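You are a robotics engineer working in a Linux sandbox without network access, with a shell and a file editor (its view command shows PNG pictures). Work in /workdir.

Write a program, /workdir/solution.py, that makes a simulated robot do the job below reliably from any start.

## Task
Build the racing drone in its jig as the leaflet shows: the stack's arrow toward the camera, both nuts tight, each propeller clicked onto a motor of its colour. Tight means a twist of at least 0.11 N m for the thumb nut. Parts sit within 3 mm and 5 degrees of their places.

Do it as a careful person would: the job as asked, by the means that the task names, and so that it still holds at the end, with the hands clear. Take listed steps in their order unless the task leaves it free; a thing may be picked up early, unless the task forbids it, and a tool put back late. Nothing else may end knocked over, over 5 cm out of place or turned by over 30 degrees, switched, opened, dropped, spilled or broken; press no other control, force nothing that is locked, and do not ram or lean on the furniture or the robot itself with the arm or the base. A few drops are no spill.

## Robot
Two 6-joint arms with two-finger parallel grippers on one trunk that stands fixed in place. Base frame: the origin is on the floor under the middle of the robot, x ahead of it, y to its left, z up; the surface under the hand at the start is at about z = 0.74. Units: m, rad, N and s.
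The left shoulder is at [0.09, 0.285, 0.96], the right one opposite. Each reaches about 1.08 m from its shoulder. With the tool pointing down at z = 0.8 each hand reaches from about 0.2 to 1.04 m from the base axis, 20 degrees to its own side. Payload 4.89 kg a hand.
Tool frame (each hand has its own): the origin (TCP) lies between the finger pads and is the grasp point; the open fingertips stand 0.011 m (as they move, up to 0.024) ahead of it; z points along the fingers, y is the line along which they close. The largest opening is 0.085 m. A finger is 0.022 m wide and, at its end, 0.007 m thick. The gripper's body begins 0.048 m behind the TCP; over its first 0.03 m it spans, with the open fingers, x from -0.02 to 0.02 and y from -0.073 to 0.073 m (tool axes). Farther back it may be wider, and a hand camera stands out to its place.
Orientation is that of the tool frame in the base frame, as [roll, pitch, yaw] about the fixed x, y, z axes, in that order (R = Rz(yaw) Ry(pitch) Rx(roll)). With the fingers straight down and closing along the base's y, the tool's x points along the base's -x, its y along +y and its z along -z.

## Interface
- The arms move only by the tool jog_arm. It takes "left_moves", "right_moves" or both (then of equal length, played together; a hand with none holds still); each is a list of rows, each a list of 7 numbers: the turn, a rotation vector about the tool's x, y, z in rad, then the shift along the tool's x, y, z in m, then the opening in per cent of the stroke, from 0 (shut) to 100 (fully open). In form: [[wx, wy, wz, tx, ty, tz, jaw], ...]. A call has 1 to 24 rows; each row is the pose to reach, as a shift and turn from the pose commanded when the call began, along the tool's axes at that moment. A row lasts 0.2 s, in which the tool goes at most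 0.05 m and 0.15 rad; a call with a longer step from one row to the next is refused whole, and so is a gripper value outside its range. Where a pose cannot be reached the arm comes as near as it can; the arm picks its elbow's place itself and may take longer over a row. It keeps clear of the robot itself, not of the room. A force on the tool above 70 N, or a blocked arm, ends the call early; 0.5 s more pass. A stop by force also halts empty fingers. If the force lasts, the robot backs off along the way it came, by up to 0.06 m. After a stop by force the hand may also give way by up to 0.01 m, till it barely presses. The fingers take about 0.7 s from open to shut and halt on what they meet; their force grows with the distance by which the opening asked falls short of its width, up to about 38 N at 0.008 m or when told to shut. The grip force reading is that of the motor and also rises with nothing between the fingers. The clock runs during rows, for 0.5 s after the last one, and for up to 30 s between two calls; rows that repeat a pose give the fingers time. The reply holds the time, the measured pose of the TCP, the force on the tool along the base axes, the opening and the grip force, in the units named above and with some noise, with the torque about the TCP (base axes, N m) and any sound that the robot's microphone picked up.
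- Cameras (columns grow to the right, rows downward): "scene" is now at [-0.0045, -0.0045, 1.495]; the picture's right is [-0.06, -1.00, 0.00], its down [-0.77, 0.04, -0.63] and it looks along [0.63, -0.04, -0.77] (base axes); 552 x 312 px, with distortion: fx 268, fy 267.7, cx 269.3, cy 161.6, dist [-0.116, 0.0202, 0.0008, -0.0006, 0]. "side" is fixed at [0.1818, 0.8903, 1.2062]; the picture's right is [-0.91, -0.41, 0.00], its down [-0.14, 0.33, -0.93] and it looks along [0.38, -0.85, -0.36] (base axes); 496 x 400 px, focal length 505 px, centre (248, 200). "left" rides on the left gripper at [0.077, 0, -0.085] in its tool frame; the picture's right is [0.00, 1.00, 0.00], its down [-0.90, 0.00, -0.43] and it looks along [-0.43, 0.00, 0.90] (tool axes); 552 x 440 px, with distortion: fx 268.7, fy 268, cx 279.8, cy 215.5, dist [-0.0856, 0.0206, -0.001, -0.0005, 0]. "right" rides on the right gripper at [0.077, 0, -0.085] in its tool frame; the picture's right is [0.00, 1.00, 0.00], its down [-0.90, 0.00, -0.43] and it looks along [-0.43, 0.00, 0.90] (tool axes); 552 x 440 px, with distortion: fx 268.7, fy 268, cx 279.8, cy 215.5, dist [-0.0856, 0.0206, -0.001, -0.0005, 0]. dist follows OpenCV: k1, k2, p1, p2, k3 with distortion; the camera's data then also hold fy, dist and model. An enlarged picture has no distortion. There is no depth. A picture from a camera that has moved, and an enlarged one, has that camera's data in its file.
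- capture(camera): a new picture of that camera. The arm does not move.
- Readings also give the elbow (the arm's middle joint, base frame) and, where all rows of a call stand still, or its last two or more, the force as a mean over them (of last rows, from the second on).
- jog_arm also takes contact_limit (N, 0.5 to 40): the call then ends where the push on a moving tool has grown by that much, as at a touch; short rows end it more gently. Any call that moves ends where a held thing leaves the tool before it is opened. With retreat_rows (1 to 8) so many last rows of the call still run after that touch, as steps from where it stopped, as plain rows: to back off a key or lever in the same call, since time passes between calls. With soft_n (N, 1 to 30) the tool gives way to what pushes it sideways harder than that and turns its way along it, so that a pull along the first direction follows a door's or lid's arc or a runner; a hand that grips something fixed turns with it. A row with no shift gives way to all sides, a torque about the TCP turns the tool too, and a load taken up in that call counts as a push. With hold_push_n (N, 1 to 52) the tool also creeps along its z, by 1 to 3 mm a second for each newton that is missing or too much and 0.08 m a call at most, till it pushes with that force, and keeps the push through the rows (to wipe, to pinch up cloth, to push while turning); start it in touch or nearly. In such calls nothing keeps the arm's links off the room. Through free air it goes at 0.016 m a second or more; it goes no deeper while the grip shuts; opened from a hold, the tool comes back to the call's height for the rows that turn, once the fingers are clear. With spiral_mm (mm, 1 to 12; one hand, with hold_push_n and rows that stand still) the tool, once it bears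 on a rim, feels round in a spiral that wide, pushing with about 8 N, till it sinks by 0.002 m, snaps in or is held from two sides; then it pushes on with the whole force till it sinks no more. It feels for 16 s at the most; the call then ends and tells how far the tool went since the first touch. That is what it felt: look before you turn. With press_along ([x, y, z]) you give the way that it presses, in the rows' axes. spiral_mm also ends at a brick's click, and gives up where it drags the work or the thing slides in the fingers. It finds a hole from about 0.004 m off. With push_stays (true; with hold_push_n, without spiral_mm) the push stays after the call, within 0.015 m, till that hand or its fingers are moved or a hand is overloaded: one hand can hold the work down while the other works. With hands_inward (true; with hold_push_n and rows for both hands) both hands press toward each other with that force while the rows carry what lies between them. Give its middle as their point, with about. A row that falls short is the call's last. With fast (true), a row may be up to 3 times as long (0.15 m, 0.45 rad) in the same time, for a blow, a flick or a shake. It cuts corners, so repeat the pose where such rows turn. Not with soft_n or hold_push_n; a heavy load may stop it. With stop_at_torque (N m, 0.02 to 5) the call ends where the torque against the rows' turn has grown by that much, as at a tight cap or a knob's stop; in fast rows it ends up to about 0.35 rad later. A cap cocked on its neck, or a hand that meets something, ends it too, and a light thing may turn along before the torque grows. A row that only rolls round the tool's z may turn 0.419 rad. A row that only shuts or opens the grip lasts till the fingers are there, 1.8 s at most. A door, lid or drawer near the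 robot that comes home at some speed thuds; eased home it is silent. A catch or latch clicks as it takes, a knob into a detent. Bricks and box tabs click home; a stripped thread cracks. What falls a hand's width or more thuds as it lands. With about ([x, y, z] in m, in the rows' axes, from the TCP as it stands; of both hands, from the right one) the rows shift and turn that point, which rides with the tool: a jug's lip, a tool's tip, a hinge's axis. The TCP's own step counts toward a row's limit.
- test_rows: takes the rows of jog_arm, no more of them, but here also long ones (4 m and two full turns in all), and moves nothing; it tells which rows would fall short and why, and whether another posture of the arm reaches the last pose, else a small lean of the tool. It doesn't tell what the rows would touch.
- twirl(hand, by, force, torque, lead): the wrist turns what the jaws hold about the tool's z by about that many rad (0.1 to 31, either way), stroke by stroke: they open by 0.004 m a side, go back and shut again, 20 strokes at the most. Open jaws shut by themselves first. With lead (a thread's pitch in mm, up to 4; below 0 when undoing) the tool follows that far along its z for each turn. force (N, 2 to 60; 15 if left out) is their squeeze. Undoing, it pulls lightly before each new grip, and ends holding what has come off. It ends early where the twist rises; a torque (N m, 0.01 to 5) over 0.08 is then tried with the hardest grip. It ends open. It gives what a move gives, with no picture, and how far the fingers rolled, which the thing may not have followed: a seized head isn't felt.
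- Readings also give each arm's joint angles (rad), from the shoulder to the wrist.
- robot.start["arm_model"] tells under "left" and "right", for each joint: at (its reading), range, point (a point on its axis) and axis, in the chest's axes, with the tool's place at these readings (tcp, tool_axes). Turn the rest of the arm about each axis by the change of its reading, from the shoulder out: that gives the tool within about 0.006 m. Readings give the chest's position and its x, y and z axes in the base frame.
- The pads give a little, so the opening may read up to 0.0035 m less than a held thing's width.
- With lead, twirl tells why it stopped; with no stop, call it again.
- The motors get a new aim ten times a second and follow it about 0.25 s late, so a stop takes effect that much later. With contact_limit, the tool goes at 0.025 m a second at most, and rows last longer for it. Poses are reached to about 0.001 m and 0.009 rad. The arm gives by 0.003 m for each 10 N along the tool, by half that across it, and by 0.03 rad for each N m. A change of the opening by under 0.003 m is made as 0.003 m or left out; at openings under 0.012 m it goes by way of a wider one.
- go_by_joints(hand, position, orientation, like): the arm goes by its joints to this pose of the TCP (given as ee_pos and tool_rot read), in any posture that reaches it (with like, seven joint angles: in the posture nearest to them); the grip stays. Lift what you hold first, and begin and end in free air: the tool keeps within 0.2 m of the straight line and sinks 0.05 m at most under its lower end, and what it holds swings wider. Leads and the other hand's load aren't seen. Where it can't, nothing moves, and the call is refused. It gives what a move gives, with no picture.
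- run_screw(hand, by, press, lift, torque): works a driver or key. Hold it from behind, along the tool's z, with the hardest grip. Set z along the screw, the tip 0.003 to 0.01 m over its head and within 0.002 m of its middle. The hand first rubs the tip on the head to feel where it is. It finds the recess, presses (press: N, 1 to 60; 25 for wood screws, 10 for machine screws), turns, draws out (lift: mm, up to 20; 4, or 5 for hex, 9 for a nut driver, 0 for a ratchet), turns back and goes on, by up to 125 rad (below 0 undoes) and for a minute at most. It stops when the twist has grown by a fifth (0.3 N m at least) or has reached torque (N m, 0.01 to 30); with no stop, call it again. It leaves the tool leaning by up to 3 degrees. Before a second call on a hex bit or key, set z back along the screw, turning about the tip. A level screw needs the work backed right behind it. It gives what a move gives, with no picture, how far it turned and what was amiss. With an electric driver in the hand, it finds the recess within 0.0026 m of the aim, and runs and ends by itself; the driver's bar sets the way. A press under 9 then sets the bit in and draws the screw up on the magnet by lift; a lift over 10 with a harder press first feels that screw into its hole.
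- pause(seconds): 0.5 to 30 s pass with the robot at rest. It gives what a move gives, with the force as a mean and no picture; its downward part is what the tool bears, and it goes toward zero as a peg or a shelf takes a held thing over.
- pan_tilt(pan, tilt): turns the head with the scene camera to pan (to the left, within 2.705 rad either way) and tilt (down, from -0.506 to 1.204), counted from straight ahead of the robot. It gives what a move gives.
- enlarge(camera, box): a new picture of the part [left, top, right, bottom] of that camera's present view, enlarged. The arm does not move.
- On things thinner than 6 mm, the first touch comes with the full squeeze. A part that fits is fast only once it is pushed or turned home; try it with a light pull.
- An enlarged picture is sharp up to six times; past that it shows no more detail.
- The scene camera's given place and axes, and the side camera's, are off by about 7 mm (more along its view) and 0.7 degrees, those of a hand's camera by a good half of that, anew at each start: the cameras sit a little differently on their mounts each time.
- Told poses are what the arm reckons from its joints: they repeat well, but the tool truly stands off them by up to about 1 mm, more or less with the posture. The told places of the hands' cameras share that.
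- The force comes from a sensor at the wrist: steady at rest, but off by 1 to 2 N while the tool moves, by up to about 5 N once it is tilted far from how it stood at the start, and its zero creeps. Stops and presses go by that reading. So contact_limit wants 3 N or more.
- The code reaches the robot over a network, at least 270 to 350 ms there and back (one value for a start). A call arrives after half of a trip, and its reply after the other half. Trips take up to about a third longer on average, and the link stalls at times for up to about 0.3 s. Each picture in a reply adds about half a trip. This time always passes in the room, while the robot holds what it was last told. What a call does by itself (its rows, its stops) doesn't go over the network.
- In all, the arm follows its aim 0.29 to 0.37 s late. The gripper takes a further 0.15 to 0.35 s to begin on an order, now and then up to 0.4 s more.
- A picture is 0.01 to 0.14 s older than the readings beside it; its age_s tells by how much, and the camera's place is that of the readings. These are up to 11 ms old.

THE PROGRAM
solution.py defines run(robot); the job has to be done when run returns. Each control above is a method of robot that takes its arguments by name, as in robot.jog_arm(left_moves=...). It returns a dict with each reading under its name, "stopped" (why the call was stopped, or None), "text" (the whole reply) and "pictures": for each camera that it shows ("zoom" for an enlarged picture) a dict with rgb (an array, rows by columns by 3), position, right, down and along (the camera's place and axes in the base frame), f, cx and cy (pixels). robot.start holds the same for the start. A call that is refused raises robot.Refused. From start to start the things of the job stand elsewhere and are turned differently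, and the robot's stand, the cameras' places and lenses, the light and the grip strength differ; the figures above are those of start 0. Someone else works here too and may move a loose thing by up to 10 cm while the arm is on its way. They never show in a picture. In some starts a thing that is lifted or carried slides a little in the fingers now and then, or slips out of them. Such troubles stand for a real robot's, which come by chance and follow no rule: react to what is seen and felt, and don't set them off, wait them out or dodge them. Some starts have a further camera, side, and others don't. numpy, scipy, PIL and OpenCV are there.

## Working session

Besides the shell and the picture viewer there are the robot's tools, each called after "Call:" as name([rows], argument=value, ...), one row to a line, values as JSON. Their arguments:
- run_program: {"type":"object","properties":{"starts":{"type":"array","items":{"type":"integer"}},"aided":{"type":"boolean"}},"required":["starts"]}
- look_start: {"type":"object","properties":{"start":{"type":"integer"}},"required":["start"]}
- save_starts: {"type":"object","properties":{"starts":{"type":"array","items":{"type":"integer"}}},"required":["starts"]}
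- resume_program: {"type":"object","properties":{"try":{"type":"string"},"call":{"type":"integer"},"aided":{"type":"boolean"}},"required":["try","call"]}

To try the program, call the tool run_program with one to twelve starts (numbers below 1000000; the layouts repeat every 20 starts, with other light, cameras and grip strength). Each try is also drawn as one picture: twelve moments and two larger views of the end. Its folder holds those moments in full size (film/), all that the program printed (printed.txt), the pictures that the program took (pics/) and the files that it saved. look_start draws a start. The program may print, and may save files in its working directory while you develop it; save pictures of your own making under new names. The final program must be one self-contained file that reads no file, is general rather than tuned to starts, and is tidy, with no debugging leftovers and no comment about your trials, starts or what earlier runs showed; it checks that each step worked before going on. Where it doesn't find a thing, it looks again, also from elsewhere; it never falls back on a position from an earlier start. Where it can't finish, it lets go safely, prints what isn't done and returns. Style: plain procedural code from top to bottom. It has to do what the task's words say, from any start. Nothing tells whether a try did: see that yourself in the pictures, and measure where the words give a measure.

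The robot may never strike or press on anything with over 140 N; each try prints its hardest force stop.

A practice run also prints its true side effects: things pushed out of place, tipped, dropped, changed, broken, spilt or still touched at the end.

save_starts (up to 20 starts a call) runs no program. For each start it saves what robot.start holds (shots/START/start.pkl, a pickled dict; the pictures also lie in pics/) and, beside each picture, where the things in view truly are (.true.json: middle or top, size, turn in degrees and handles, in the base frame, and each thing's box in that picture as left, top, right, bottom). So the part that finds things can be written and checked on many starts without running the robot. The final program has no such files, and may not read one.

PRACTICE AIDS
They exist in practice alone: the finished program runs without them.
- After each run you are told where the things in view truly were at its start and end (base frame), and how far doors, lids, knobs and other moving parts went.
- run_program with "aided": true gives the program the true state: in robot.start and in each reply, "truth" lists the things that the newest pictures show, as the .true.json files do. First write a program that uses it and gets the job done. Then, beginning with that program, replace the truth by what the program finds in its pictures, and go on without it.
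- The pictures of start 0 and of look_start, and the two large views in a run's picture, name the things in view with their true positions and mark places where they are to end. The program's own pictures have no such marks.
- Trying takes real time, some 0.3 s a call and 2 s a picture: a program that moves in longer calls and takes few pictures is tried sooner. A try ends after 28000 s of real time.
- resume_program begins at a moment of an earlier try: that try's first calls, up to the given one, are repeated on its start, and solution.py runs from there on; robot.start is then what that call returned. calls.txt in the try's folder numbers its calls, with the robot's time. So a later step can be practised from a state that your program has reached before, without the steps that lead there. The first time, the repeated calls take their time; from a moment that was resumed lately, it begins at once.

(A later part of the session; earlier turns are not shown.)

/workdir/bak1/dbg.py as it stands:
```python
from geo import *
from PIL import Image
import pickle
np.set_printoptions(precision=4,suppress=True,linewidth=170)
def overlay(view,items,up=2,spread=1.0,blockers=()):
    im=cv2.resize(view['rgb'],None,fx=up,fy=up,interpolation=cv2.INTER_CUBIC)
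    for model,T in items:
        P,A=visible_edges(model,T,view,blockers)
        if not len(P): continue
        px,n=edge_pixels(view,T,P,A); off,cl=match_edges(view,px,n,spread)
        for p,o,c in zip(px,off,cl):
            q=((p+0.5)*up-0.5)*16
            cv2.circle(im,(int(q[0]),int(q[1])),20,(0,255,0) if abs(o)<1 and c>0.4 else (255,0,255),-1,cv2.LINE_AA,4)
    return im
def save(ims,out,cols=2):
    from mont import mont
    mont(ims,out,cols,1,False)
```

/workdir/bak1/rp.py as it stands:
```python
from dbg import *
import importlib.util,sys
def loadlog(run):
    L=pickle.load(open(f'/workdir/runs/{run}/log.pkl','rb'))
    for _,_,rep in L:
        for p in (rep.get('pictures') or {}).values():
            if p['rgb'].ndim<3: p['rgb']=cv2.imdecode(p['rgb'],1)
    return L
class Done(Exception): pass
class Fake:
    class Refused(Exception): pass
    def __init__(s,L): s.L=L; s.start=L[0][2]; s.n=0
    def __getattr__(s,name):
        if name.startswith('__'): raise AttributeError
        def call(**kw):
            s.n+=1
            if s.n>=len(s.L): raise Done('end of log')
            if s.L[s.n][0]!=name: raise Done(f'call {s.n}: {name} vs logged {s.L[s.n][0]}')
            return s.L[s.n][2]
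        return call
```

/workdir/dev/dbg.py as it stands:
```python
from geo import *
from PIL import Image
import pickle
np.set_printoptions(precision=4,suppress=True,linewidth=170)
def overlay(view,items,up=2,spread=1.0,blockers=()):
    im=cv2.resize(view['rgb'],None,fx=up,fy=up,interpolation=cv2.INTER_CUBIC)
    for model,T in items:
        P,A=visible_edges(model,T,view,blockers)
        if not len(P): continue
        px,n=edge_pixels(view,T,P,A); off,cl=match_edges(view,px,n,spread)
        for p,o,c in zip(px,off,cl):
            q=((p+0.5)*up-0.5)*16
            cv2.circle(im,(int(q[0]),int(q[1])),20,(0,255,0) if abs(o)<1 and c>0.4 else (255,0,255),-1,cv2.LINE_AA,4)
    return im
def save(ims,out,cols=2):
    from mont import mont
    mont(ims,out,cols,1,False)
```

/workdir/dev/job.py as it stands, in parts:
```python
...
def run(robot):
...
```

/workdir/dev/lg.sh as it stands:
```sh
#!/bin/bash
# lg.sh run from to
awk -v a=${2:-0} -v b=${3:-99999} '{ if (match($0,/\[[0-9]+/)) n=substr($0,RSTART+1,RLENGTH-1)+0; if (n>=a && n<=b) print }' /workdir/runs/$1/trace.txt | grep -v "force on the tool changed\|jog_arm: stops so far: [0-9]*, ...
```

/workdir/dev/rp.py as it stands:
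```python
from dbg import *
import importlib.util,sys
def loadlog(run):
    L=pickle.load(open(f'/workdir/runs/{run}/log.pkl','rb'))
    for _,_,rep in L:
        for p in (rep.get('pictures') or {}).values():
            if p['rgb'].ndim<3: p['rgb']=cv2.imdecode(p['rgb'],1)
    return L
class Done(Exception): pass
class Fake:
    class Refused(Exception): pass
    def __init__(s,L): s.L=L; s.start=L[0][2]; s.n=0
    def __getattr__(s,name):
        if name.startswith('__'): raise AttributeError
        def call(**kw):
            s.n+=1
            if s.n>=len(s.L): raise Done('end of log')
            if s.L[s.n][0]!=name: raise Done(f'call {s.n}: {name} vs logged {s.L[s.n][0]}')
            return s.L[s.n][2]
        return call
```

Call:
run_program(starts=[15,3,0,6,10])

```text
start 15: the program ran to its end; ended at 333 s after 176 calls; force stops 0; side effects: none; picture: runs/012_start15/film.png
truly, at the start (base frame, m): red motor arm middle [0.385, 0.271, 0.756], turned 1.0 degrees; blue motor arm middle [0.649, 0.205, 0.756], turned 103.0 degrees; red motor arm middle [0.741, 0.375, 0.756], turned -172.0 degrees; blue motor arm middle [0.398, 0.195, 0.756], turned 25.0 degrees; mid plate middle [0.748, -0.278, 0.754], turned -171.0 degrees; top plate middle [0.664, -0.276, 0.754], turned -171.0 degrees; flight stack middle [0.616, 0.342, 0.746], turned -179.0 degrees; flight camera middle [0.577, 0.192, 0.751], turned -118.0 degrees; red racing propeller middle [0.372, -0.118, 0.761], turned 61.0 degrees; blue racing propeller middle [0.445, -0.166, 0.761], turned 54.0 degrees; red racing propeller middle [0.408, -0.142, 0.761], turned 59.0 degrees; blue racing propeller middle [0.482, -0.19, 0.761], turned 57.0 degrees; thumb nut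 middle [0.548, 0.256, 0.746], turned 42.0 degrees; thumb nut middle [0.526, 0.2, 0.746], turned 28.0 degrees; bottom plate middle [0.522, 0.015, 0.776], turned -90.0 degrees; racing drone leaflet middle [0.813, 0.049, 0.873], turned -91.0 degrees
truly, at the end (base frame, m): red motor arm middle [0.385, 0.271, 0.756], turned 1.0 degrees; blue motor arm middle [0.649, 0.205, 0.756], turned 103.0 degrees; red motor arm middle [0.741, 0.375, 0.756], turned -172.0 degrees; blue motor arm middle [0.398, 0.195, 0.756], turned 25.0 degrees; mid plate middle [0.748, -0.278, 0.754], turned -171.0 degrees; top plate middle [0.505, -0.406, 0.742], turned -170.0 degrees; flight stack middle [0.616, 0.342, 0.746], turned -179.0 degrees; flight camera middle [0.577, 0.192, 0.751], turned -118.0 degrees; red racing propeller middle [0.372, -0.118, 0.761], turned 61.0 degrees; blue racing propeller middle [0.445, -0.166, 0.761], turned 54.0 degrees; red racing propeller middle [0.408, -0.142, 0.761], turned 59.0 degrees; blue racing propeller middle [0.482, -0.19, 0.761], turned 57.0 degrees; thumb nut middle [0.548, 0.256, 0.746], turned 42.0 degrees; thumb nut middle [0.526, 0.2, 0.746], turned 28.0 degrees; plate rest middle [0.617, -0.283, 0.746], turned -81.0 degrees; propeller stand middle [0.427, -0.154, 0.751], turned -123.0 degrees
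real 703 cpu 48 sim 332.8 calls 176

start 3: the program ran to its end; ended at 378 s after 195 calls; force stops 1, the hardest at 70 N; side effects: none; picture: runs/012_start3/film.png
truly, at the start (base frame, m): red motor arm middle [0.777, 0.315, 0.756], turned -130.0 degrees; blue motor arm middle [0.379, 0.153, 0.756], turned 96.0 degrees; red motor arm middle [0.636, 0.16, 0.756], turned 74.0 degrees; blue motor arm middle [0.506, 0.119, 0.756], turned -10.0 degrees; mid plate middle [0.671, -0.358, 0.766], turned 171.0 degrees; top plate middle [0.754, -0.375, 0.754], turned 171.0 degrees; flight stack middle [0.718, 0.073, 0.746], turned -72.0 degrees; flight camera middle [0.547, 0.32, 0.751], turned -39.0 degrees; red racing propeller middle [0.437, -0.345, 0.761], turned 95.0 degrees; blue racing propeller middle [0.525, -0.343, 0.761], turned 88.0 degrees; red racing propeller middle [0.481, -0.344, 0.761], turned 93.0 degrees; blue racing propeller middle [0.569, -0.342, 0.761], turned 91.0 degrees; thumb nut middle [0.406, -0.444, 0.746], turned -48.0 degrees; thumb nut middle [0.505, -0.436, 0.746], turned 139.0 degrees; propeller stand middle [0.503, -0.343, 0.751], turned -89.0 degrees; racing drone leaflet middle [0.862, -0.009, 0.873], turned -89.0 degrees
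truly, at the end (base frame, m): red motor arm middle [0.777, 0.315, 0.756], turned -130.0 degrees; blue motor arm middle [0.379, 0.153, 0.756], turned 96.0 degrees; red motor arm middle [0.636, 0.16, 0.756], turned 74.0 degrees; blue motor arm middle [0.506, 0.119, 0.756], turned -10.0 degrees; mid plate middle [0.671, -0.358, 0.766], turned 171.0 degrees; top plate middle [0.578, -0.503, 0.742], turned 170.0 degrees; flight stack middle [0.718, 0.073, 0.746], turned -72.0 degrees; flight camera middle [0.547, 0.32, 0.751], turned -39.0 degrees; red racing propeller middle [0.437, -0.345, 0.761], turned 95.0 degrees; blue racing propeller middle [0.525, -0.343, 0.761], turned 88.0 degrees; red racing propeller middle [0.481, -0.344, 0.761], turned 93.0 degrees; blue racing propeller middle [0.569, -0.342, 0.761], turned 91.0 degrees; thumb nut middle [0.406, -0.444, 0.746], turned -48.0 degrees; thumb nut middle [0.505, -0.436, 0.746], turned 139.0 degrees; propeller stand middle [0.503, -0.343, 0.751], turned -89.0 degrees; plate rest middle [0.708, -0.367, 0.746], turned -99.0 degrees
real 831 cpu 52 sim 377.5 calls 195

start 0: the program ran to its end; ended at 3411 s after 1054 calls; force stops 28, the hardest at 112 N; side effects: none; picture: runs/012_start0/film.png
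truly, at the start (base frame, m): red motor arm middle [0.447, 0.276, 0.756], turned 100.0 degrees; blue motor arm middle [0.572, 0.277, 0.756], turned 79.0 degrees; red motor arm middle [0.647, 0.276, 0.756], turned 74.0 degrees; blue motor arm middle [0.612, 0.168, 0.756], turned 179.0 degrees; mid plate middle [0.748, -0.232, 0.766], turned 155.0 degrees; top plate middle [0.823, -0.233, 0.754], turned 152.0 degrees; flight stack middle [0.731, 0.32, 0.746], turned -130.0 degrees; flight camera middle [0.731, 0.41, 0.751], turned -21.0 degrees; red racing propeller middle [0.491, -0.209, 0.761], turned 84.0 degrees; blue racing propeller middle [0.578, -0.224, 0.761], turned 77.0 degrees; red racing propeller middle [0.535, -0.217, 0.761], turned 82.0 degrees; blue racing propeller middle [0.621, -0.232, 0.761], turned 80.0 degrees; thumb nut middle [0.499, 0.175, 0.746], turned -96.0 degrees; thumb nut middle [0.581, -0.322, 0.746], turned -139.0 degrees; bottom plate middle [0.621, 0.015, 0.776], turned -90.0 degrees; propeller stand middle [0.556, -0.221, 0.751], turned -100.0 degrees
truly, at the end (base frame, m): red motor arm middle [0.447, 0.276, 0.756], turned 100.0 degrees; blue motor arm middle [0.572, 0.277, 0.756], turned 79.0 degrees; red motor arm middle [0.525, 0.367, 0.756], turned 77.0 degrees; blue motor arm middle [0.612, 0.168, 0.756], turned 179.0 degrees; mid plate middle [0.737, -0.249, 0.766], turned 132.0 degrees; top plate middle [0.767, -0.295, 0.754], turned 138.0 degrees; flight stack middle [0.731, 0.32, 0.746], turned -130.0 degrees; flight camera middle [0.59, 0.404, 0.754], turned -20.0 degrees; red racing propeller middle [0.491, -0.209, 0.761], turned 84.0 degrees; blue racing propeller middle [0.578, -0.224, 0.761], turned 77.0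 degrees; red racing propeller middle [0.535, -0.217, 0.761], turned 82.0 degrees; blue racing propeller middle [0.621, -0.232, 0.761], turned 80.0 degrees; thumb nut middle [0.499, 0.175, 0.746], turned -96.0 degrees; thumb nut middle [0.548, -0.366, 0.746], turned -120.0 degrees; shirt tub middle [0.582, -0.765, 0.782], turned -180.0 degrees; bottom plate middle [0.621, 0.015, 0.776], turned -90.0 degrees
real 9403 cpu 1795 sim 3410.4 calls 1054

start 6: the program ran to its end; ended at 450 s after 176 calls; force stops 0; side effects: none; picture: runs/012_start6/film.png
truly, at the start (base frame, m): red motor arm middle [0.338, 0.15, 0.756], turned 74.0 degrees; blue motor arm middle [0.401, 0.379, 0.756], turned -143.0 degrees; red motor arm middle [0.712, 0.343, 0.756], turned -118.0 degrees; blue motor arm middle [0.467, 0.201, 0.756], turned -50.0 degrees; mid plate middle [0.611, -0.358, 0.766], turned 42.0 degrees; top plate middle [0.677, -0.298, 0.754], turned -152.0 degrees; flight stack middle [0.356, 0.006, 0.746], turned -131.0 degrees; flight camera middle [0.586, 0.124, 0.751], turned -59.0 degrees; red racing propeller middle [0.367, -0.305, 0.761], turned 94.0 degrees; blue racing propeller middle [0.455, -0.305, 0.761], turned 87.0 degrees; red racing propeller middle [0.411, -0.305, 0.761], turned 92.0 degrees; blue racing propeller middle [0.499, -0.305, 0.761], turned 90.0 degrees; thumb nut middle [0.514, -0.201, 0.746], turned -50.0 degrees; thumb nut middle [0.656, 0.088, 0.746], turned -21.0 degrees; plate rest middle [0.636, -0.321, 0.746], turned -62.0 degrees; racing drone leaflet middle [0.816, -0.001, 0.873], turned -90.0 degrees
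truly, at the end (base frame, m): red motor arm middle [0.338, 0.15, 0.756], turned 74.0 degrees; blue motor arm middle [0.401, 0.379, 0.756], turned -143.0 degrees; red motor arm middle [0.712, 0.343, 0.756], turned -118.0 degrees; blue motor arm middle [0.563, 0.273, 0.756], turned -43.0 degrees; mid plate middle [0.611, -0.358, 0.766], turned 42.0 degrees; top plate middle [0.677, -0.298, 0.754], turned -152.0 degrees; flight stack middle [0.356, 0.006, 0.746], turned -131.0 degrees; flight camera middle [0.6, 0.322, 0.751], turned 27.0 degrees; red racing propeller middle [0.367, -0.305, 0.761], turned 94.0 degrees; blue racing propeller middle [0.455, -0.305, 0.761], turned 87.0 degrees; red racing propeller middle [0.411, -0.305, 0.761], turned 92.0 degrees; blue racing propeller middle [0.499, -0.305, 0.761], turned 90.0 degrees; thumb nut middle [0.547, -0.214, 0.746], turned -161.0 degrees; thumb nut middle [0.656, 0.088, 0.746], turned -21.0 degrees; plate rest middle [0.636, -0.321, 0.746], turned -62.0 degrees; propeller stand middle [0.433, -0.305, 0.751], turned -90.0 degrees
real 998 cpu 134 sim 449.8 calls 176

start 10: the program ran to its end; ended at 1118 s after 388 calls; force stops 32, the hardest at 171 N; side effects: racer leaflet is still touched; picture: runs/012_start10/film.png
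truly, at the start (base frame, m): red motor arm middle [0.533, 0.094, 0.756], turned 171.0 degrees; blue motor arm middle [0.457, 0.233, 0.756], turned 48.0 degrees; red motor arm middle [0.757, 0.271, 0.756], turned -106.0 degrees; blue motor arm middle [0.498, 0.027, 0.756], turned 0.0 degrees; mid plate middle [0.583, -0.267, 0.764], turned -75.0 degrees; top plate middle [0.714, -0.39, 0.754], turned -177.0 degrees; flight stack middle [0.652, 0.111, 0.746], turned -124.0 degrees; flight camera middle [0.67, 0.044, 0.751], turned -176.0 degrees; red racing propeller middle [0.421, -0.39, 0.761], turned 94.0 degrees; blue racing propeller middle [0.509, -0.39, 0.761], turned 87.0 degrees; red racing propeller middle [0.465, -0.39, 0.761], turned 92.0 degrees; blue racing propeller middle [0.553, -0.39, 0.761], turned 90.0 degrees; thumb nut middle [0.387, -0.18, 0.746], turned 29.0 degrees; thumb nut middle [0.386, -0.296, 0.746], turned 11.0 degrees; plate rest middle [0.667, -0.393, 0.746], turned -87.0 degrees; propeller stand middle [0.487, -0.39, 0.751], turned -90.0 degrees
truly, at the end (base frame, m): red motor arm middle [0.533, 0.094, 0.756], turned 171.0 degrees; blue motor arm middle [0.49, 0.221, 0.756], turned 95.0 degrees; red motor arm middle [0.757, 0.271, 0.756], turned -106.0 degrees; blue motor arm middle [0.498, 0.027, 0.756], turned 0.0 degrees; mid plate middle [0.583, -0.267, 0.764], turned -75.0 degrees; top plate middle [0.69, -0.445, 0.754], turned 165.0 degrees; flight stack middle [0.652, 0.111, 0.746], turned -124.0 degrees; flight camera middle [0.603, 0.265, 0.754], turned 5.0 degrees; red racing propeller middle [0.421, -0.39, 0.761], turned 94.0 degrees; blue racing propeller middle [0.509, -0.39, 0.761], turned 87.0 degrees;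 red racing propeller middle [0.465, -0.39, 0.761], turned 92.0 degrees; blue racing propeller middle [0.553, -0.39, 0.761], turned 90.0 degrees; thumb nut middle [0.418, -0.516, 0.746], turned 38.0 degrees; thumb nut middle [0.386, -0.296, 0.746], turned 11.0 degrees; racing drone leaflet middle [0.904, -0.268, 0.873], turned -90.0 degrees; plate rest middle [0.646, -0.432, 0.746], turned -113.0 degrees
real 2708 cpu 523 sim 1117.5 calls 388
```

```bash
cd /workdir/dev; ./lg.sh 012_start10 24 400 190 | grep -v "seen " | head -120
```

```text
[24 54s] cwd /workdir/runs/012_start10 10
[24 54s] === fall blue arm (90, 0)
[26 72s] track blue arm 0.86 0.83 [0.0007 0.0001 0.8432 0.406 0.176 0.74 ]
[26 72s] take blue arm left cost 14.5 gap 0.005 [-0.512 -0.512 -1.509 0.128 0.011 0.034] [0.4826 0.2791 0.7739]
[30 82s] aside blue arm 0.033 [-0.026 0.916 0.054 0.482 0.274 0.765]
[34 94s] === now pick
[40 100s] locate blue arm [0.88, 0.88, 0.88] [1.2528 1.2409 1.2843 0.4556 0.1449 0.7454]
[45 111s] locate blue arm [0.9, 0.9, 0.9] [1.2517 1.2381 1.288 0.4556 0.1448 0.7459]
[46 111s] take blue arm left cost 6.6 gap 0.005 [-0.512 -0.512 -1.509 0.128 0.011 0.034] [0.4823 0.2732 0.7659]
[50 130s] aside blue arm 0.035 [ 0.03 -0.654 0.087 0.473 0.271 0.774]
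[60 150s] locate blue arm [0.87, 0.87, 0.87] [ 0.0017 -0.0032 1.6557 0.496 0.145 0.7394]
[63 161s] track blue arm 0.9 0.84 [ 0.0002 -0.0003 1.6553 0.4957 0.145 0.74 ]
[64 161s] take blue arm left cost 0.4 gap 0.005 [ 0. -0. 0. 0.085 0. 0.025] [0.4885 0.2297 0.7653]
[68 169s] in hand [0.88, 0.9, 0.88] 0.88 [-1.7 -3.3 0.4 0. -0.4 0. ] open 0.0121
[70 171s] in hand [0.85, 0.85, 0.87] 0.85 [-1.7 2.1 -0.1 0. -0.1 0.2] open 0.0121
[70 171s] aside blue arm 0.035 [0.002 0.004 1.655 0.488 0.229 0.765]
[74 183s] === fall nut (90, 0)
[77 189s] track nut 0.97 0.93 [ 0. 0. 1.7802 0.3872 -0.1802 0.74 ]
[77 189s] take nut right cost 16.6 gap 0.005 [-0.512 -0.512 -1.509 0. 0.016 0.026] [ 0.3719 -0.1834 0.7664]
[78 193s] RESYNC [ 8.9 110.2 33.6 -29.4 -1.4 -16.6] [-1.4 -0.2 0. ]
[79 194s] RESYNC [-0. 0. 0. 0. -0. 15.] [-1.5 -0.1 0. ]
[79 194s] === now pick
[85 201s] locate nut [0.96, 0.96, 0.97] [-0.0222 0.0415 -1.3638 0.3869 -0.1801 0.7403]
[88 205s] track nut 0.96 0.93 [-0.0001 -0. -1.3241 0.3874 -0.1807 0.74 ]
[89 205s] take nut right cost 0.2 gap 0.005 [ 0. -0. -0. -0. -0. 0.029] [ 0.3874 -0.1807 0.7692]
[93 212s] in hand [0.85, 0.83, 0.92] 0.85 [ 0. -0.1 -0. -1.1 -0.1 0. ] open 0.0167
[95 215s] in hand [0.88, 0.89, 0.95] 0.88 [ 0. -0.7 -0. -0. 0. 0. ] open 0.0167
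[95 215s] aside nut 0.025 [-0. 0.001 0.247 0.418 -0.515 0.77 ]
[99 228s] === fall camera (0, -90)
[102 235s] track camera 0.93 0.93 [-0. -0.0002 -1.4948 0.6699 0.0387 0.74 ]
[102 235s] take camera left cost 14.6 gap 0.005 [0. 0.916 0. 0.017 0. 0.024] [0.6712 0.0212 0.7644]
[106 247s] aside camera 0.026 [-0.488 -0.526 -1.437 0.554 0.31 0.775]
[110 258s] === now pick
[116 266s] locate camera [0.61, 0.92, 0.92] [-2.1852 -0.0831 -2.1789 0.5449 0.2952 0.7582]
[121 275s] locate camera [0.65, 0.97, 0.97] [-2.1665 -0.059 -2.1705 0.5448 0.2953 0.7583]
[122 275s] take camera left cost 6.6 gap 0.005 [ 1.01 -0. 2.975 0.013 -0. 0.028] [0.5732 0.2972 0.7716]
[126 290s] aside camera 0.034 [ 0.03 -0.654 0.089 0.563 0.284 0.768]
[136 309s] locate camera [0.63, 0.63, 0.9] [-2.2392 -0.0774 -2.0985 0.5625 0.2834 0.7543]
[141 318s] locate camera [0.64, 0.64, 0.94] [-2.1832 -0.0851 -2.152 0.5631 0.2834 0.7525]
[142 318s] take camera left cost 6.6 gap 0.005 [ 1.01 -0. 2.975 0.013 -0. 0.028] [0.59 0.2857 0.7713]
[146 334s] aside camera 0.034 [ 0.032 -0.654 0.096 0.583 0.264 0.768]
[156 354s] locate camera [0.0, 0.25, 0.38, 0.45] [ 1.2251 -2.6719 0.1681 0.7436 0.2159 0.7606]
[160 370s] locate camera [0.09, 0.11, 0.13, 0.13] [-0.5043 1.402 0.6899 0.7777 0.3189 0.8088]
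[164 387s] locate camera [0.13, 0.21, 0.23, 0.31] [-0.4463 1.8389 -1.639 0.8953 0.1791 0.7983]
[170 406s] locate camera [0.33, 0.35, 0.47, 0.48] [-0.8694 -1.3297 1.2979 0.9924 0.3444 0.79 ]
[174 423s] locate camera [0.31, 0.35, 0.38, 0.4] [-1.6329 0.3103 -0.6312 0.9239 0.4016 0.8061]
[178 441s] locate camera [0.0, 0.0, 0.0, 0.0] [0. 0. 0.5236 0.959 0.0049 0.787 ]
[184 459s] locate camera [0.4, 0.48, 0.49, 0.5] [-1.2566 -0.8343 -1.3335 0.7524 0.2486 0.7683]
[188 476s] locate camera [0.44, 0.47, 0.49, 0.52] [-1.0239 1.6092 0.9316 0.7294 0.2595 0.8035]
[192 492s] locate camera [0.0, 0.32, 0.39, 0.41] [-1.4578 -1.435 -1.5352 0.7854 0.2991 0.744 ]
[195] jog_arm: stopped in row 9 (left hand): the force on the tool passed its limit at 171 N (the readings are from after the stop)
[197 517s] RESYNC [60.5 65. -0.1 3.3 12.2 17.1] [-0.3 0.8 0.1]
[198 517s] locate camera [0.0, 0.0, 0.12, 0.12] [ 1.3715 -1.3711 1.3405 0.9609 0.2054 0.8086]
[202 539s] locate camera [0.23, 0.26, 0.27, 0.29] [-0.2414 -1.6436 -0.5712 0.8348 0.2355 0.8048]
[206 560s] locate camera [0.47, 0.71, 0.73, 0.87] [ 0.1418 2.9864 -0.0049 0.7509 -0.1886 0.7709]
[208 575s] SHORT right [ 0.7677 -0.1903 0.7759] 6 row 5 (row 5: joint 3 at its end (1 is at the shoulder); short by 0.035 m and 0.052 rad; another posture of the arm reac
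[209 580s] RESYNC [-5.6 -2. -0.6 1.5 -0.1 -3.3] [-0.8 0. 0.5]
[212 583s] locate camera [0.45, 0.54, 0.59, 0.65] [ 0.2255 2.1126 -1.9685 0.7421 -0.1713 0.7769]
[218 601s] locate camera [0.0, 0.57, 0.64, 0.72] [-1.5618 -0.0243 -0.0222 0.779 -0.163 0.7776]
[223 619s] locate camera [0.14, 0.35, 0.35, 0.43] [ 0.0743 -1.7 0.3575 0.7137 -0.2503 0.8024]
[226] jog_arm: stopped in row 5 (right hand): the force on the tool passed its limit at 71 N (the readings are from after the stop)
[229 641s] locate camera [0.0, 0.0, 0.0, 0.0] [ 0. 0. -1.4661 0.9344 -0.2139 0.787 ]
[230 652s] RESYNC [17.6 12. 1.5 1.5 -0.6 -8.5] [-9.6 -1.7 7.2]
[232 655s] RESYNC [ 0.6 33. 0.4 9.6 0.5 1.7] [-42.4 -1. 10.3]
[233 655s] locate camera [0.0, 0.0, 0.0, 0.0] [-0. -0. -3.0369 0.8124 -0.2262 0.747 ]
[234 666s] RESYNC [ -5.6 -35. -0.5 -13.2 -0.5 6.3] [-1.2 -0.1 0.3]
[237 668s] locate camera [0.41, 0.44, 0.54, 0.57] [ 0.71 1.8542 1.5241 0.8224 -0.4447 0.7809]
[240] jog_arm: stopped in row 5 (right hand): the force on the tool passed its limit at 70 N (the readings are from after the stop)
[242] jog_arm: stopped in row 7 (right hand): the force on the tool passed its limit at 70 N (the readings are from after the stop)
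[243 688s] locate camera [0.0, 0.0, 0.0, 0.0] [ 0. 0. 2.0944 0.9353 -0.1611 0.771 ]
[244] jog_arm: stopped in row 3 (right hand): the force on the tool passed its limit at 84 N (the readings are from after the stop)
[246] jog_arm: stopped in row 3 (right hand): the force on the tool passed its limit at 73 N (the readings are from after the stop)
[247 701s] locate camera [0.0, 0.0, 0.0, 0.0] [ 0. 0. 2.3038 1.034 -0.0381 0.779 ]
[248 712s] RESYNC [ 50.9 94.9 32.1 -3.5 20. -38. ] [-0.5 -0.2 0.3]
[251 715s] locate camera [0.0, 0.0, 0.0, 0.0] [ 0. 0. 2.5133 0.7996 -0.183 0.755 ]
[254] jog_arm: stopped in row 6 (right hand): the force on the tool passed its limit at 70 N (the readings are from after the stop)
[256] jog_arm: stopped in row 10 (right hand): the force on the tool passed its limit at 99 N (the readings are from after the stop)
[257 732s] locate camera [0.0, 0.43, 0.43, 0.48] [-0.165 0.0954 -1.8442 0.906 -0.319 0.7639]
[258 744s] RESYNC [ 4.6 57. -0.7 -0.9 -0.2 -13.2] [-0.3 -0.1 0.5]
[261 747s] locate camera [0.0, 0.0, 0.0, 0.0] [ 0. 0. 3.1416 0.8075 -0.2001 0.731 ]
[262 759s] RESYNC [ -3.6 4. 1.5 155.6 -131.2 0.5] [-1.1 0.2 0.9]
[264 761s] RESYNC [ -5.3 -5.2 691.6 249.3 31.7 -1.1] [-0.6 -0.1 0.4]
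[265 761s] locate camera [0.0, 0.0, 0.0, 0.0] [-0. -0. -2.1991 0.9942 0.0434 0.771 ]
[268] jog_arm: stopped in row 6 (right hand): the force on the tool passed its limit at 73 N (the readings are from after the stop)
[270] jog_arm: stopped in row 3 (right hand): the force on the tool passed its limit at 73 N (the readings are from after the stop)
[271 778s] locate camera [0.66, 0.66, 0.67, 0.72] [ 2.9604 -0.0141 0.2422 0.8245 -0.4098 0.7491]
[272 778s] SHORT right [ 0.8388 -0.4081 0.7698] 3 row 2, 3 (row 2: joint 3 at its end (1 is at the shoulder); short by 0.039 m and 0.401 rad; no clear posture reaches the
[273 778s] SHORT right [ 0.8408 -0.4085 0.7677] 4 row 2, 3, 4 (row 2: joint 3 at its end (1 is at the shoulder); short by 0.014 m and 0.157 rad; no clear posture reaches 
[275 795s] RESYNC [-32.6 -16.9 -6.8 2.5 -3.4 -10.4] [-0.2 -0.4 0.5]
[277 797s] RESYNC [ 33.6 7.1 7.3 1. 6. -17.9] [-38.1 -4.6 36.7]
[278 797s] locate camera [0.56, 0.58, 0.62, 0.64] [-1.5057 1.2378 1.0347 0.8813 -0.3508 0.81 ]
[279 813s] RESYNC [ -1.4 39. -7.6 -11.3 0.1 13.8] [-0.5 0. 0. ]
[281] jog_arm: stopped in row 6 (right hand): the force on the tool passed its limit at 70 N (the readings are from after the stop)
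[283] jog_arm: stopped in row 3 (right hand): the force on the tool passed its limit at 90 N (the readings are from after the stop)
[284 818s] locate camera [0.0, 0.21, 0.29, 0.31] [-0.0106 2.2326 2.1624 0.8755 -0.3265 0.7989]
[285] jog_arm: stopped in row 2 (right hand): the force on the tool passed its limit at 70 N (the readings are from after the stop)
[287] jog_arm: stopped in row 1 (right hand): the force on the tool passed its limit at 70 N (the readings are from after the stop)
[288 831s] locate camera [0.0, 0.15, 0.17, 0.18] [-0.4761 2.4208 1.9083 0.9162 -0.3257 0.7724]
[289] jog_arm: stopped in row 12 (right hand): the force on the tool passed its limit at 70 N (the readings are from after the stop)
[291 847s] RESYNC [ 10.1 121.8 -57.9 -2. 5. -22.1] [-0.4 -0.1 0.4]
[292 847s] locate camera [0.57, 0.63, 0.65, 0.73] [ 1.0351 1.3374 1.7293 0.8828 -0.3829 0.771 ]
[293 847s] SHORT right [ 0.9103 -0.3778 0.7873] 3 row 1, 2, 3 (row 1: joint 3 at its end (1 is at the shoulder); short by 0.015 m and 0.105 rad; no clear posture reaches 
[294 847s] SHORT right [ 0.9085 -0.3791 0.7892] 8 row 4, 5, 6, 7, 8 (row 4: joint 3 at its end (1 is at the shoulder); short by 0.015 m and 0.384 rad; no clear posture re
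[295 847s] SHORT right [ 0.9065 -0.3803 0.7907] 8 row 4, 5, 6, 7, 8 (row 4: joint 3 at its end (1 is at the shoulder); short by 0.006 m and 0.14 rad; no clear posture rea
[296 847s] SHORT right [ 0.9127 -0.3764 0.7859] 4 row 2, 3, 4 (row 2: joint 3 at its end (1 is at the shoulder); short by 0.03 m and 0.244 rad; no clear posture reaches t
[297 865s] RESYNC [ 3.6 -2. 3.6 1.4 1.7 0.7] [-0.3 -0.2 0.4]
[298 865s] SHORT left [ 0.9103 -0.3778 0.7873] 10 row 6, 7, 8, 9, 10 (row 6: joint 3 at its end (1 is at the shoulder); short by 0.019 m and 0.017 rad; no clear posture r
[299 865s] SHORT left [ 0.9085 -0.3791 0.7892] 10 row 6, 7, 8, 9, 10 (row 6: joint 3 at its end (1 is at the shoulder); short by 0.004 m and 0.0 rad; no clear posture rea
[300 865s] SHORT left [ 0.9065 -0.3803 0.7907] 10 row 7, 8, 9, 10 (row 7: joint 3 at its end (1 is at the shoulder); short by 0.121 m and 0.279 rad; no clear posture reac
[301 865s] SHORT left [ 0.9127 -0.3764 0.7859] 10 row 6, 7, 8, 9, 10 (row 6: joint 3 at its end (1 is at the shoulder); short by 0.032 m and 0.035 rad; no clear posture r
[303] jog_arm: stopped in row 13 (right hand): the force on the tool passed its limit at 72 N (the readings are from after the stop)
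[305] jog_arm: stopped in row 5 (right hand): the force on the tool passed its limit at 82 N (the readings are from after the stop)
[306 873s] locate camera [0.6, 0.6, 0.62, 0.63] [ 0.4995 -2.9989 -0.047 0.8156 -0.3699 0.7773]
[307 887s] RESYNC [ 12.1 -13.6 74.7 9.1 15.1 -28.7] [-0.3 -0.5 0. ]
[309] jog_arm: stopped in row 7 (right hand): the force on the tool passed its limit at 70 N (the readings are from after the stop)
[311] jog_arm: stopped in row 3 (right hand): the force on the tool passed its limit at 70 N (the readings are from after the stop)
[312 892s] locate camera [0.56, 0.73, 0.74, 0.75] [ 1.0073 1.1248 1.1394 0.9748 -0.3656 0.7554]
[313 892s] SHORT right [ 1.0014 -0.369 0.7737] 3 row 1, 2, 3 (row 1: joint 3 at its end (1 is at the shoulder); short by 0.051 m and 0.209 rad; no clear posture reaches 
[314 892s] SHORT right [ 1.0033 -0.3695 0.7716] 4 row 2, 3, 4 (row 2: joint 3 at its end (1 is at the shoulder); short by 0.071 m and 0.349 rad; no clear posture reaches 
[315 907s] RESYNC [-13.6 2.1 -7.6 -10.6 -4.2 -13.8] [-0.1 0.2 0.5]
```

View /workdir/runs/012_start10/film.png

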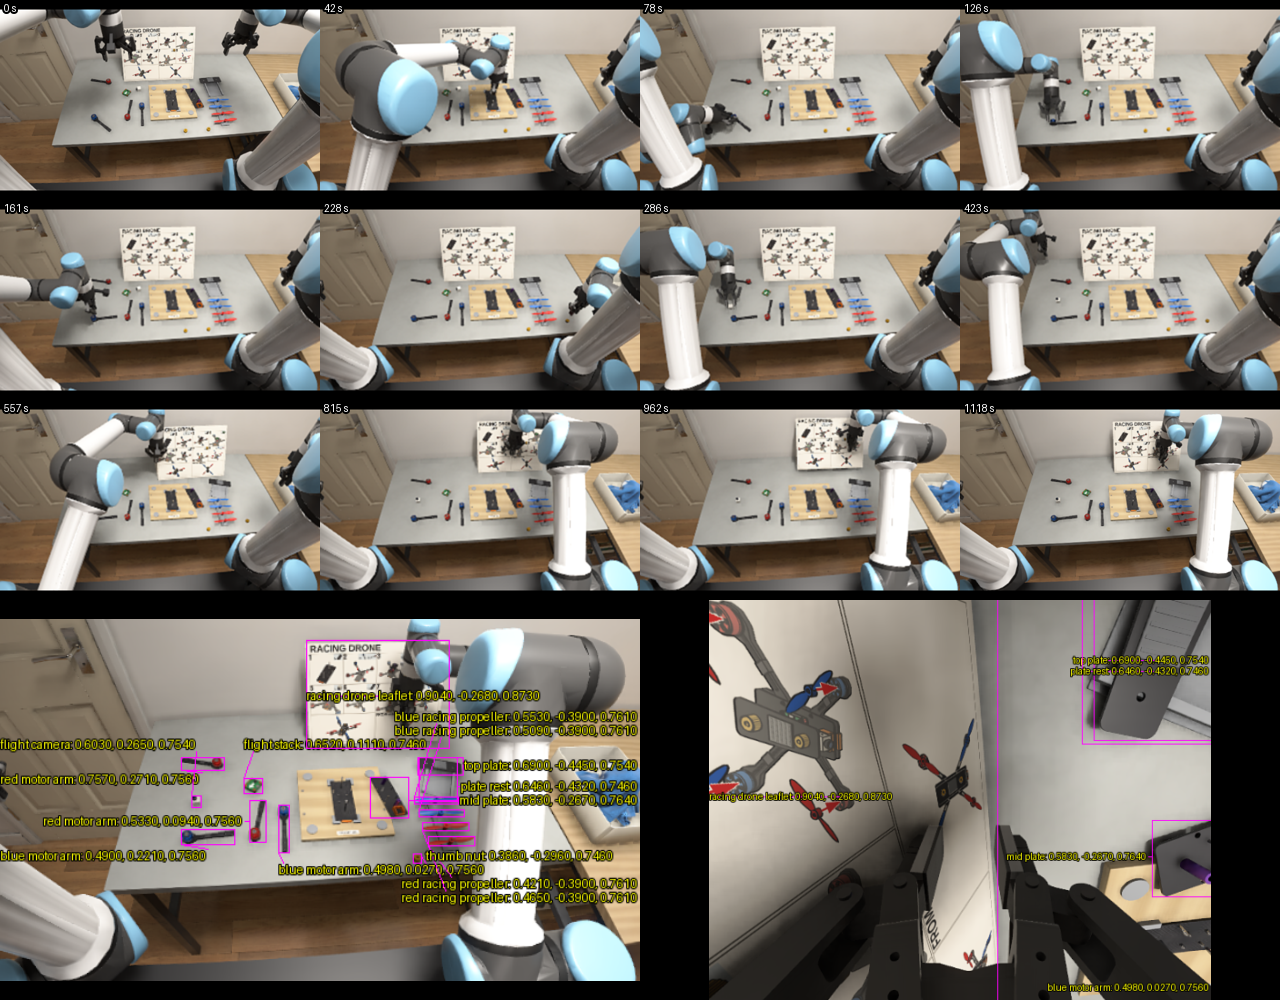

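```bash
cd /workdir/dev; ./lg.sh 012_start0 24 215 170 | grep -v "seen " | head -60; echo; ./lg.sh 012_start6 24 400 170 | grep -v "seen " | head -60; cat pics.py; grep -n "enlarge\|capture" ../runs/012_start10/calls.txt | awk -F'[ :.]' '{print}' | sed -n 24,42p | cut -c1-80
```

```text
[24 54s] cwd /workdir/runs/012_start0 0
[24 54s] === fall nut (90, 0)
[27 75s] track nut 0.98 0.96 [-0.0001 -0. -2.6181 0.581 -0.3221 0.74 ]
[27 75s] take nut right cost 15.7 gap 0.0035 [-0.512 -0.512 -1.509 0. 0.016 0.026] [ 0.5888 -0.3357 0.7664]
[31 87s] aside nut 0.033 [-0.948 0.547 1.922 0.555 -0.383 0.764]
[35 100s] === now pick
[41 109s] locate nut [0.84, 0.84, 0.84, 0.85] [ 1.5741 0.3099 0.5262 0.5624 -0.3951 0.748 ]
[46 120s] locate nut [0.77, 0.92, 0.92] [ 0.5042 -1.9325 -1.9371 0.5685 -0.4056 0.7482]
[47 120s] SHORT right [ 0.5588 -0.3882 0.7671] 10 row 9, 10 (row 9: joint 6 at its end (1 is at the shoulder); short by 0.003 m and 2.077 rad; another posture of the arm 
[48 120s] take nut right cost 7.6 gap 0.005 [-0.512 -0.512 -1.509 0. 0.015 0.026] [ 0.5559 -0.3831 0.764 ]
[52 134s] aside nut 0.035 [ 0.677 -0.397 1.994 0.556 -0.379 0.766]
[62 155s] locate nut [0.99, 0.99, 0.99] [ 0.0263 0.0293 0.1023 0.5473 -0.3652 0.7401]
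[65 161s] track nut 0.98 0.97 [ 0. 0. 0.1023 0.548 -0.3653 0.74 ]
[66 161s] take nut right cost 0.1 gap 0.005 [-0. -0. -0. -0. 0. 0.029] [ 0.548 -0.3653 0.7692]
[70 168s] in hand [0.87, 0.86, 0.91] 0.87 [-0.3 -0.3 -0. -0.2 0.1 0. ] open 0.0168
[72 171s] in hand [0.89, 0.88, 0.94] 0.89 [ 0. -0.6 -0. -0. 0. 0. ] open 0.0168
[72 171s] aside nut 0.035 [ 0.001 0.001 -0.945 0.548 -0.366 0.769]
[76 182s] === fall camera (0, 90)
[79 188s] track camera 0.93 0.87 [ 0. -0.0001 1.221 0.7336 0.4138 0.74 ]
[79 188s] take camera left cost 14.6 gap 0.005 [ 0. -0.654 0. -0.013 0. 0.028] [0.729 0.4012 0.7685]
[83 199s] aside camera 0.031 [-0.557 0.797 1.13 0.597 0.421 0.762]
[87 211s] === now pick
[93 220s] locate camera [0.61, 0.62, 0.63, 0.69] [-0.7493 -2.8114 0.2687 0.8332 0.2946 0.7793]
[97 238s] locate camera [0.0, 0.0, 0.0, 0.0] [ 0.2288 -0.0613 -1.0426 0.7764 0.4747 0.7833]
[101 254s] locate camera [0.45, 0.68, 0.87] [ 0.1569 2.2574 -1.9596 0.8197 0.2179 0.7493]
[106 267s] locate camera [0.27, 0.59, 0.59, 0.61] [ 2.3592 0.1519 -1.9185 0.7513 0.1932 0.7997]
[112 290s] locate camera [0.0, 0.0, 0.0, 0.0] [ 0. 0. -1.3614 0.9804 0.214 0.747 ]
[116 304s] locate camera [0.0, 0.0, 0.0, 0.0] [0. 0. 0.5236 0.9746 0.0916 0.787 ]
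[121 327s] locate camera [0.0, 0.0, 0.0, 0.0] [0. 0. 2.9322 0.8533 0.2039 0.747 ]
[127 346s] locate camera [0.0, 0.0, 0.0, 0.0] [0. 0. 0.9425 0.8699 0.1997 0.779 ]
[132 366s] locate camera [0.0, 0.0, 0.0, 0.0] [0. 0. 3.1416 0.8568 0.1771 0.731 ]
[133 380s] RESYNC [ 3.5 42. 5.5 10.6 -2.1 -1.9] [-39.4 0.7 8.2]
[135] jog_arm: stopped in row 5 (left hand): the force on the tool passed its limit at 76 N (the readings are from after the stop)
[136 383s] locate camera [0.0, 0.0, 0.0, 0.0] [-0. -0. -2.9322 0.8581 0.1811 0.763 ]
[137 395s] RESYNC [-17.6 17. -0.4 2.7 -0.8 -4. ] [-0.8 -0.2 0.1]
[142 400s] locate camera [0.0, 0.0, 0.0, 0.0] [-0. -0. -2.9322 0.8512 0.1787 0.739 ]
[146 414s] locate camera [0.0, 0.0, 0.0, 0.0] [-0. -0. -3.0369 0.8539 0.1754 0.731 ]
[152 430s] locate camera [0.0, 0.0, 0.0, 0.0] [-0. -0. -2.4086 1.0347 0.217 0.779 ]
[156 444s] locate camera [0.0, 0.0, 0.0, 0.0] [-0. -0. -1.9897 0.855 0.2097 0.739 ]
[162 461s] locate camera [0.0, 0.54, 0.56, 0.57] [ 0.604 1.6876 -0.4784 0.7983 0.1999 0.8102]
[166 477s] locate camera [0.0, 0.21, 0.21, 0.26] [ 1.7761 -0.464 1.6736 0.7144 0.3251 0.8101]
[170 494s] locate camera [0.0, 0.5, 0.52, 0.56] [-2.7503 1.2289 0.2361 0.6751 0.296 0.7508]
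[176 514s] locate camera [0.0, 0.25, 0.36, 0.36] [-0.5541 1.9462 -1.6587 0.7806 0.0319 0.8 ]
[180 530s] locate camera [0.12, 0.17, 0.21, 0.22] [-1.4308 1.31 -1.0323 0.6487 0.1506 0.7838]
[184 547s] locate camera [0.34, 0.36, 0.45, 0.46] [1.6231 0.8868 0.7897 0.6651 0.3612 0.7649]
[190 566s] locate camera [0.49, 0.72, 0.76, 0.83] [ 1.3149 -1.4393 1.2892 0.8466 0.1257 0.8036]
[196 586s] locate camera [0.0, 0.0, 0.0, 0.0] [0. 0. 2.618 0.8521 0.1388 0.731 ]
[202 606s] locate camera [0.0, 0.0, 0.0, 0.0] [-0.16 -0. -0. 0.8655 0.1237 0.8051]
[205 618s] RESYNC [-5.6 7. -1.6 28.8 -0.3 16.3] [-23.9 4.2 13.2]
[206 618s] locate camera [0.0, 0.0, 0.0, 0.0] [-0. -0. -2.9322 0.9621 0.1213 0.787 ]
[207] jog_arm: stopped in row 6 (left hand): the force on the tool passed its limit at 84 N (the readings are from after the stop)
[209 632s] RESYNC [ 6.5 42. 4.5 24.4 -6.1 10. ] [-7.4 -1.2 2.3]
[210 632s] locate camera [0.0, 0.0, 0.0, 0.0] [0. 0. 1.0472 0.9005 0.1531 0.739 ]
[211 644s] RESYNC [ 5.6 -5. -1.6 -1.2 1.7 2.1] [-0.7 0.2 -0.3]
[215] jog_arm: stopped in row 2 (left hand): the force on the tool passed its limit at 72 N (the readings are from after the stop)

[24 55s] cwd /workdir/runs/012_start6 6
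[24 55s] === fall camera (90, 0)
[26 72s] track camera 0.87 0.81 [ 0.0001 -0.0002 0.5198 0.5905 0.1264 0.74 ]
[26 72s] take camera left cost 14.5 gap 0.005 [-0.512 -0.512 -1.509 -0.004 0.013 0.029] [0.58 0.1356 0.7693]
[30 83s] aside camera 0.029 [ 0.48 0.828 -0.974 0.498 0.319 0.764]
[34 95s] === now pick
[40 103s] locate camera [0.84, 0.85, 0.85, 0.86] [-1.9415 -0.5675 -1.9865 0.483 0.3305 0.7517]
[45 118s] locate camera [0.88, 0.88, 0.88] [-1.9281 -0.5219 -1.9564 0.4827 0.3309 0.7518]
[46 118s] take camera left cost 6.6 gap 0.005 [ 1.01 -0. 2.975 0.013 -0. 0.028] [0.5057 0.344 0.7717]
[50 133s] aside camera 0.035 [ 0.163 -0.641 0.481 0.496 0.34 0.768]
[60 151s] locate camera [0.88, 0.91, 0.91] [-1.9768 -0.5027 -1.926 0.5049 0.3444 0.7585]
[65 160s] locate camera [0.04, 0.86, 0.86, 0.86] [-1.9652 -0.5269 -1.9505 0.5047 0.3443 0.7592]
[66 160s] take camera left cost 6.6 gap 0.005 [ 1.01 -0. 2.975 0.013 -0. 0.028] [0.5299 0.3584 0.7714]
[70 179s] aside camera 0.035 [ 0.156 -0.642 0.461 0.536 0.36 0.768]
[80 198s] locate camera [0.0, 0.84, 0.86, 0.86] [-1.971 -0.5291 -1.9934 0.5368 0.3596 0.7519]
[85 213s] locate camera [0.89, 0.89, 0.89] [-2.0145 -0.497 -1.9312 0.5362 0.36 0.753 ]
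[86 213s] take camera left cost 6.7 gap 0.005 [ 1.01 -0. 2.975 0.013 -0. 0.028] [0.5605 0.3725 0.7711]
[89 227s] missed 0.0
[96 236s] locate camera [0.76, 0.82, 0.82, 0.84] [-2.0145 -0.4856 -1.9749 0.5844 0.3144 0.7526]
[101 257s] locate camera [0.48, 0.48, 0.58, 0.72] [-0.9164 -1.2749 -0.441 0.5004 0.2518 0.8029]
[101 257s] UNF the camera can't be reached as it lies
[101 257s] === fall blue arm (-90, 0)
[103 274s] track blue arm 0.85 0.77 [ 0.0006 0.0004 -0.8805 0.4188 0.2605 0.74 ]
[103 274s] take blue arm left cost 14.5 gap 0.005 [ 0.512 -0.512 1.509 0.128 -0.011 0.034] [0.4915 0.1545 0.7737]
[107 284s] aside blue arm 0.03 [-0.316 0.879 0.64 0.494 0.149 0.765]
[108] jog_arm: stopped in row 8 (left hand): the held thing left the tool
[108 287s] SLIPPED blue arm [0.493 0.1512 0.8193] 0.0
[109 288s] === now pick
[115 295s] locate blue arm [0.81, 0.81, 0.81, 0.81] [-1.5256 0.5346 -0.5972 0.4293 0.2612 0.7491]
[120 323s] locate blue arm [0.88, 0.88, 0.88] [-1.5411 0.5256 -0.6194 0.4307 0.2617 0.7451]
[121 323s] take blue arm left cost 6.7 gap 0.005 [ 0.512 -0.512 1.509 0.128 -0.011 0.034] [0.5476 0.2027 0.7663]
[125 342s] aside blue arm 0.033 [ 0.264 -0.618 0.778 0.593 0.23 0.774]
[135 362s] locate blue arm [0.87, 0.87, 0.87] [ 0.0098 0.0003 -0.7495 0.5075 0.3262 0.74 ]
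[138 373s] track blue arm 0.87 0.77 [ 0.0003 0.0002 -0.7528 0.5074 0.3264 0.74 ]
[139 373s] take blue arm left cost 0.5 gap 0.005 [ 0. -0. 0. 0.091 0. 0.025] [0.5739 0.2642 0.7653]
[143 381s] in hand [0.77, 0.81, 0.77] 0.77 [ 1.7 -0.9 -5.5 0.1 0.8 0. ] open 0.0121
[145 384s] in hand [0.83, 0.83, 0.81] 0.83 [ 0.9 0.6 0.6 0. -0.1 0.1] open 0.0121
[145 384s] aside blue arm 0.035 [-0.002 0.001 -0.753 0.573 0.263 0.765]
[149 396s] === fall nut (90, 0)
[152 402s] track nut 0.97 0.95 [ 0. -0. 0.3142 0.5142 -0.2008 0.74 ]
[152 402s] take nut right cost 17.1 gap 0.005 [-0.715 0.715 1.45 0. 0.023 0.024] [ 0.507 -0.1785 0.764 ]
[155] jog_arm: stopped in row 1 (right hand): the held thing left the tool
[155 413s] missed 0.0
[156 415s] === now pick
[162 424s] locate nut [0.94, 0.95, 0.95] [-0.0583 0.0038 1.3542 0.5225 -0.2214 0.7388]
[165 428s] track nut 0.99 0.98 [ 0. 0. 1.3545 0.5218 -0.2209 0.74 ]
[166 428s] take nut right cost 0.0 gap 0.005 [-0. -0. -0. -0. 0. 0.029] [ 0.5218 -0.2209 0.7692]
[170 436s] in hand [0.85, 0.9, 0.93] 0.85 [-0.1 0.1 -0. 0.5 -0.1 0. ] open 0.0179
[172 439s] in hand [0.82, 0.87, 0.92] 0.82 [-0.7 -0.8 -0. -0. -0. 0. ] open 0.0179
[172 439s] aside nut 0.034 [ 0.001 0.001 0.307 0.546 -0.214 0.769]
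from rp import *
L=loadlog(sys.argv[1]); ims=[]
for n in map(int,sys.argv[3:]):
    while not L[n][2].get('pictures'): n-=1
    im=list(L[n][2]['pictures'].values())[0]['rgb'].copy(); cv2.putText(im,str(n),(4,20),0,0.7,(255,255,0),2); ims.append(im)
save(ims,'/tmp/m1.png',int(sys.argv[2]))
81:81 196.6 s capture
83:83 199.2 s capture
85:85 201.0 s capture
88:88 205.6 s capture
93:93 212.7 s enlarge
95:95 215.3 s enlarge
102:102 234.9 s capture
112:112 262.2 s capture
114:114 264.7 s capture
116:116 266.6 s capture
119:119 273.0 s capture
121:121 274.9 s capture
132:132 304.7 s capture
134:134 307.3 s capture
136:136 309.3 s capture
139:139 316.8 s capture
141:141 318.6 s capture
152:152 348.4 s capture
154:154 352.1 s capture
```

```bash
cd /workdir/dev; python3 - <<'E'
from rp import *
ims=[]
def get(run,ns):
    L=loadlog(run)
    for n in ns:
        while not L[n][2].get('pictures'): n-=1
        im=list(L[n][2]['pictures'].values())[0]['rgb'].copy(); 
        im=cv2.resize(im[40:330,130:430],None,fx=1.3,fy=1.3,interpolation=cv2.INTER_CUBIC)
        cv2.putText(im,run[9:]+':'+str(n),(4,20),0,0.7,(255,255,0),2); ims.append(im)
get('012_start10',[114,121,134,141]); get('012_start6',[38,45,58,65]); get('012_start0',[89,39,41,46])
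save(ims,'/tmp/m1.png',4)
E
```

```text
(no output)
```

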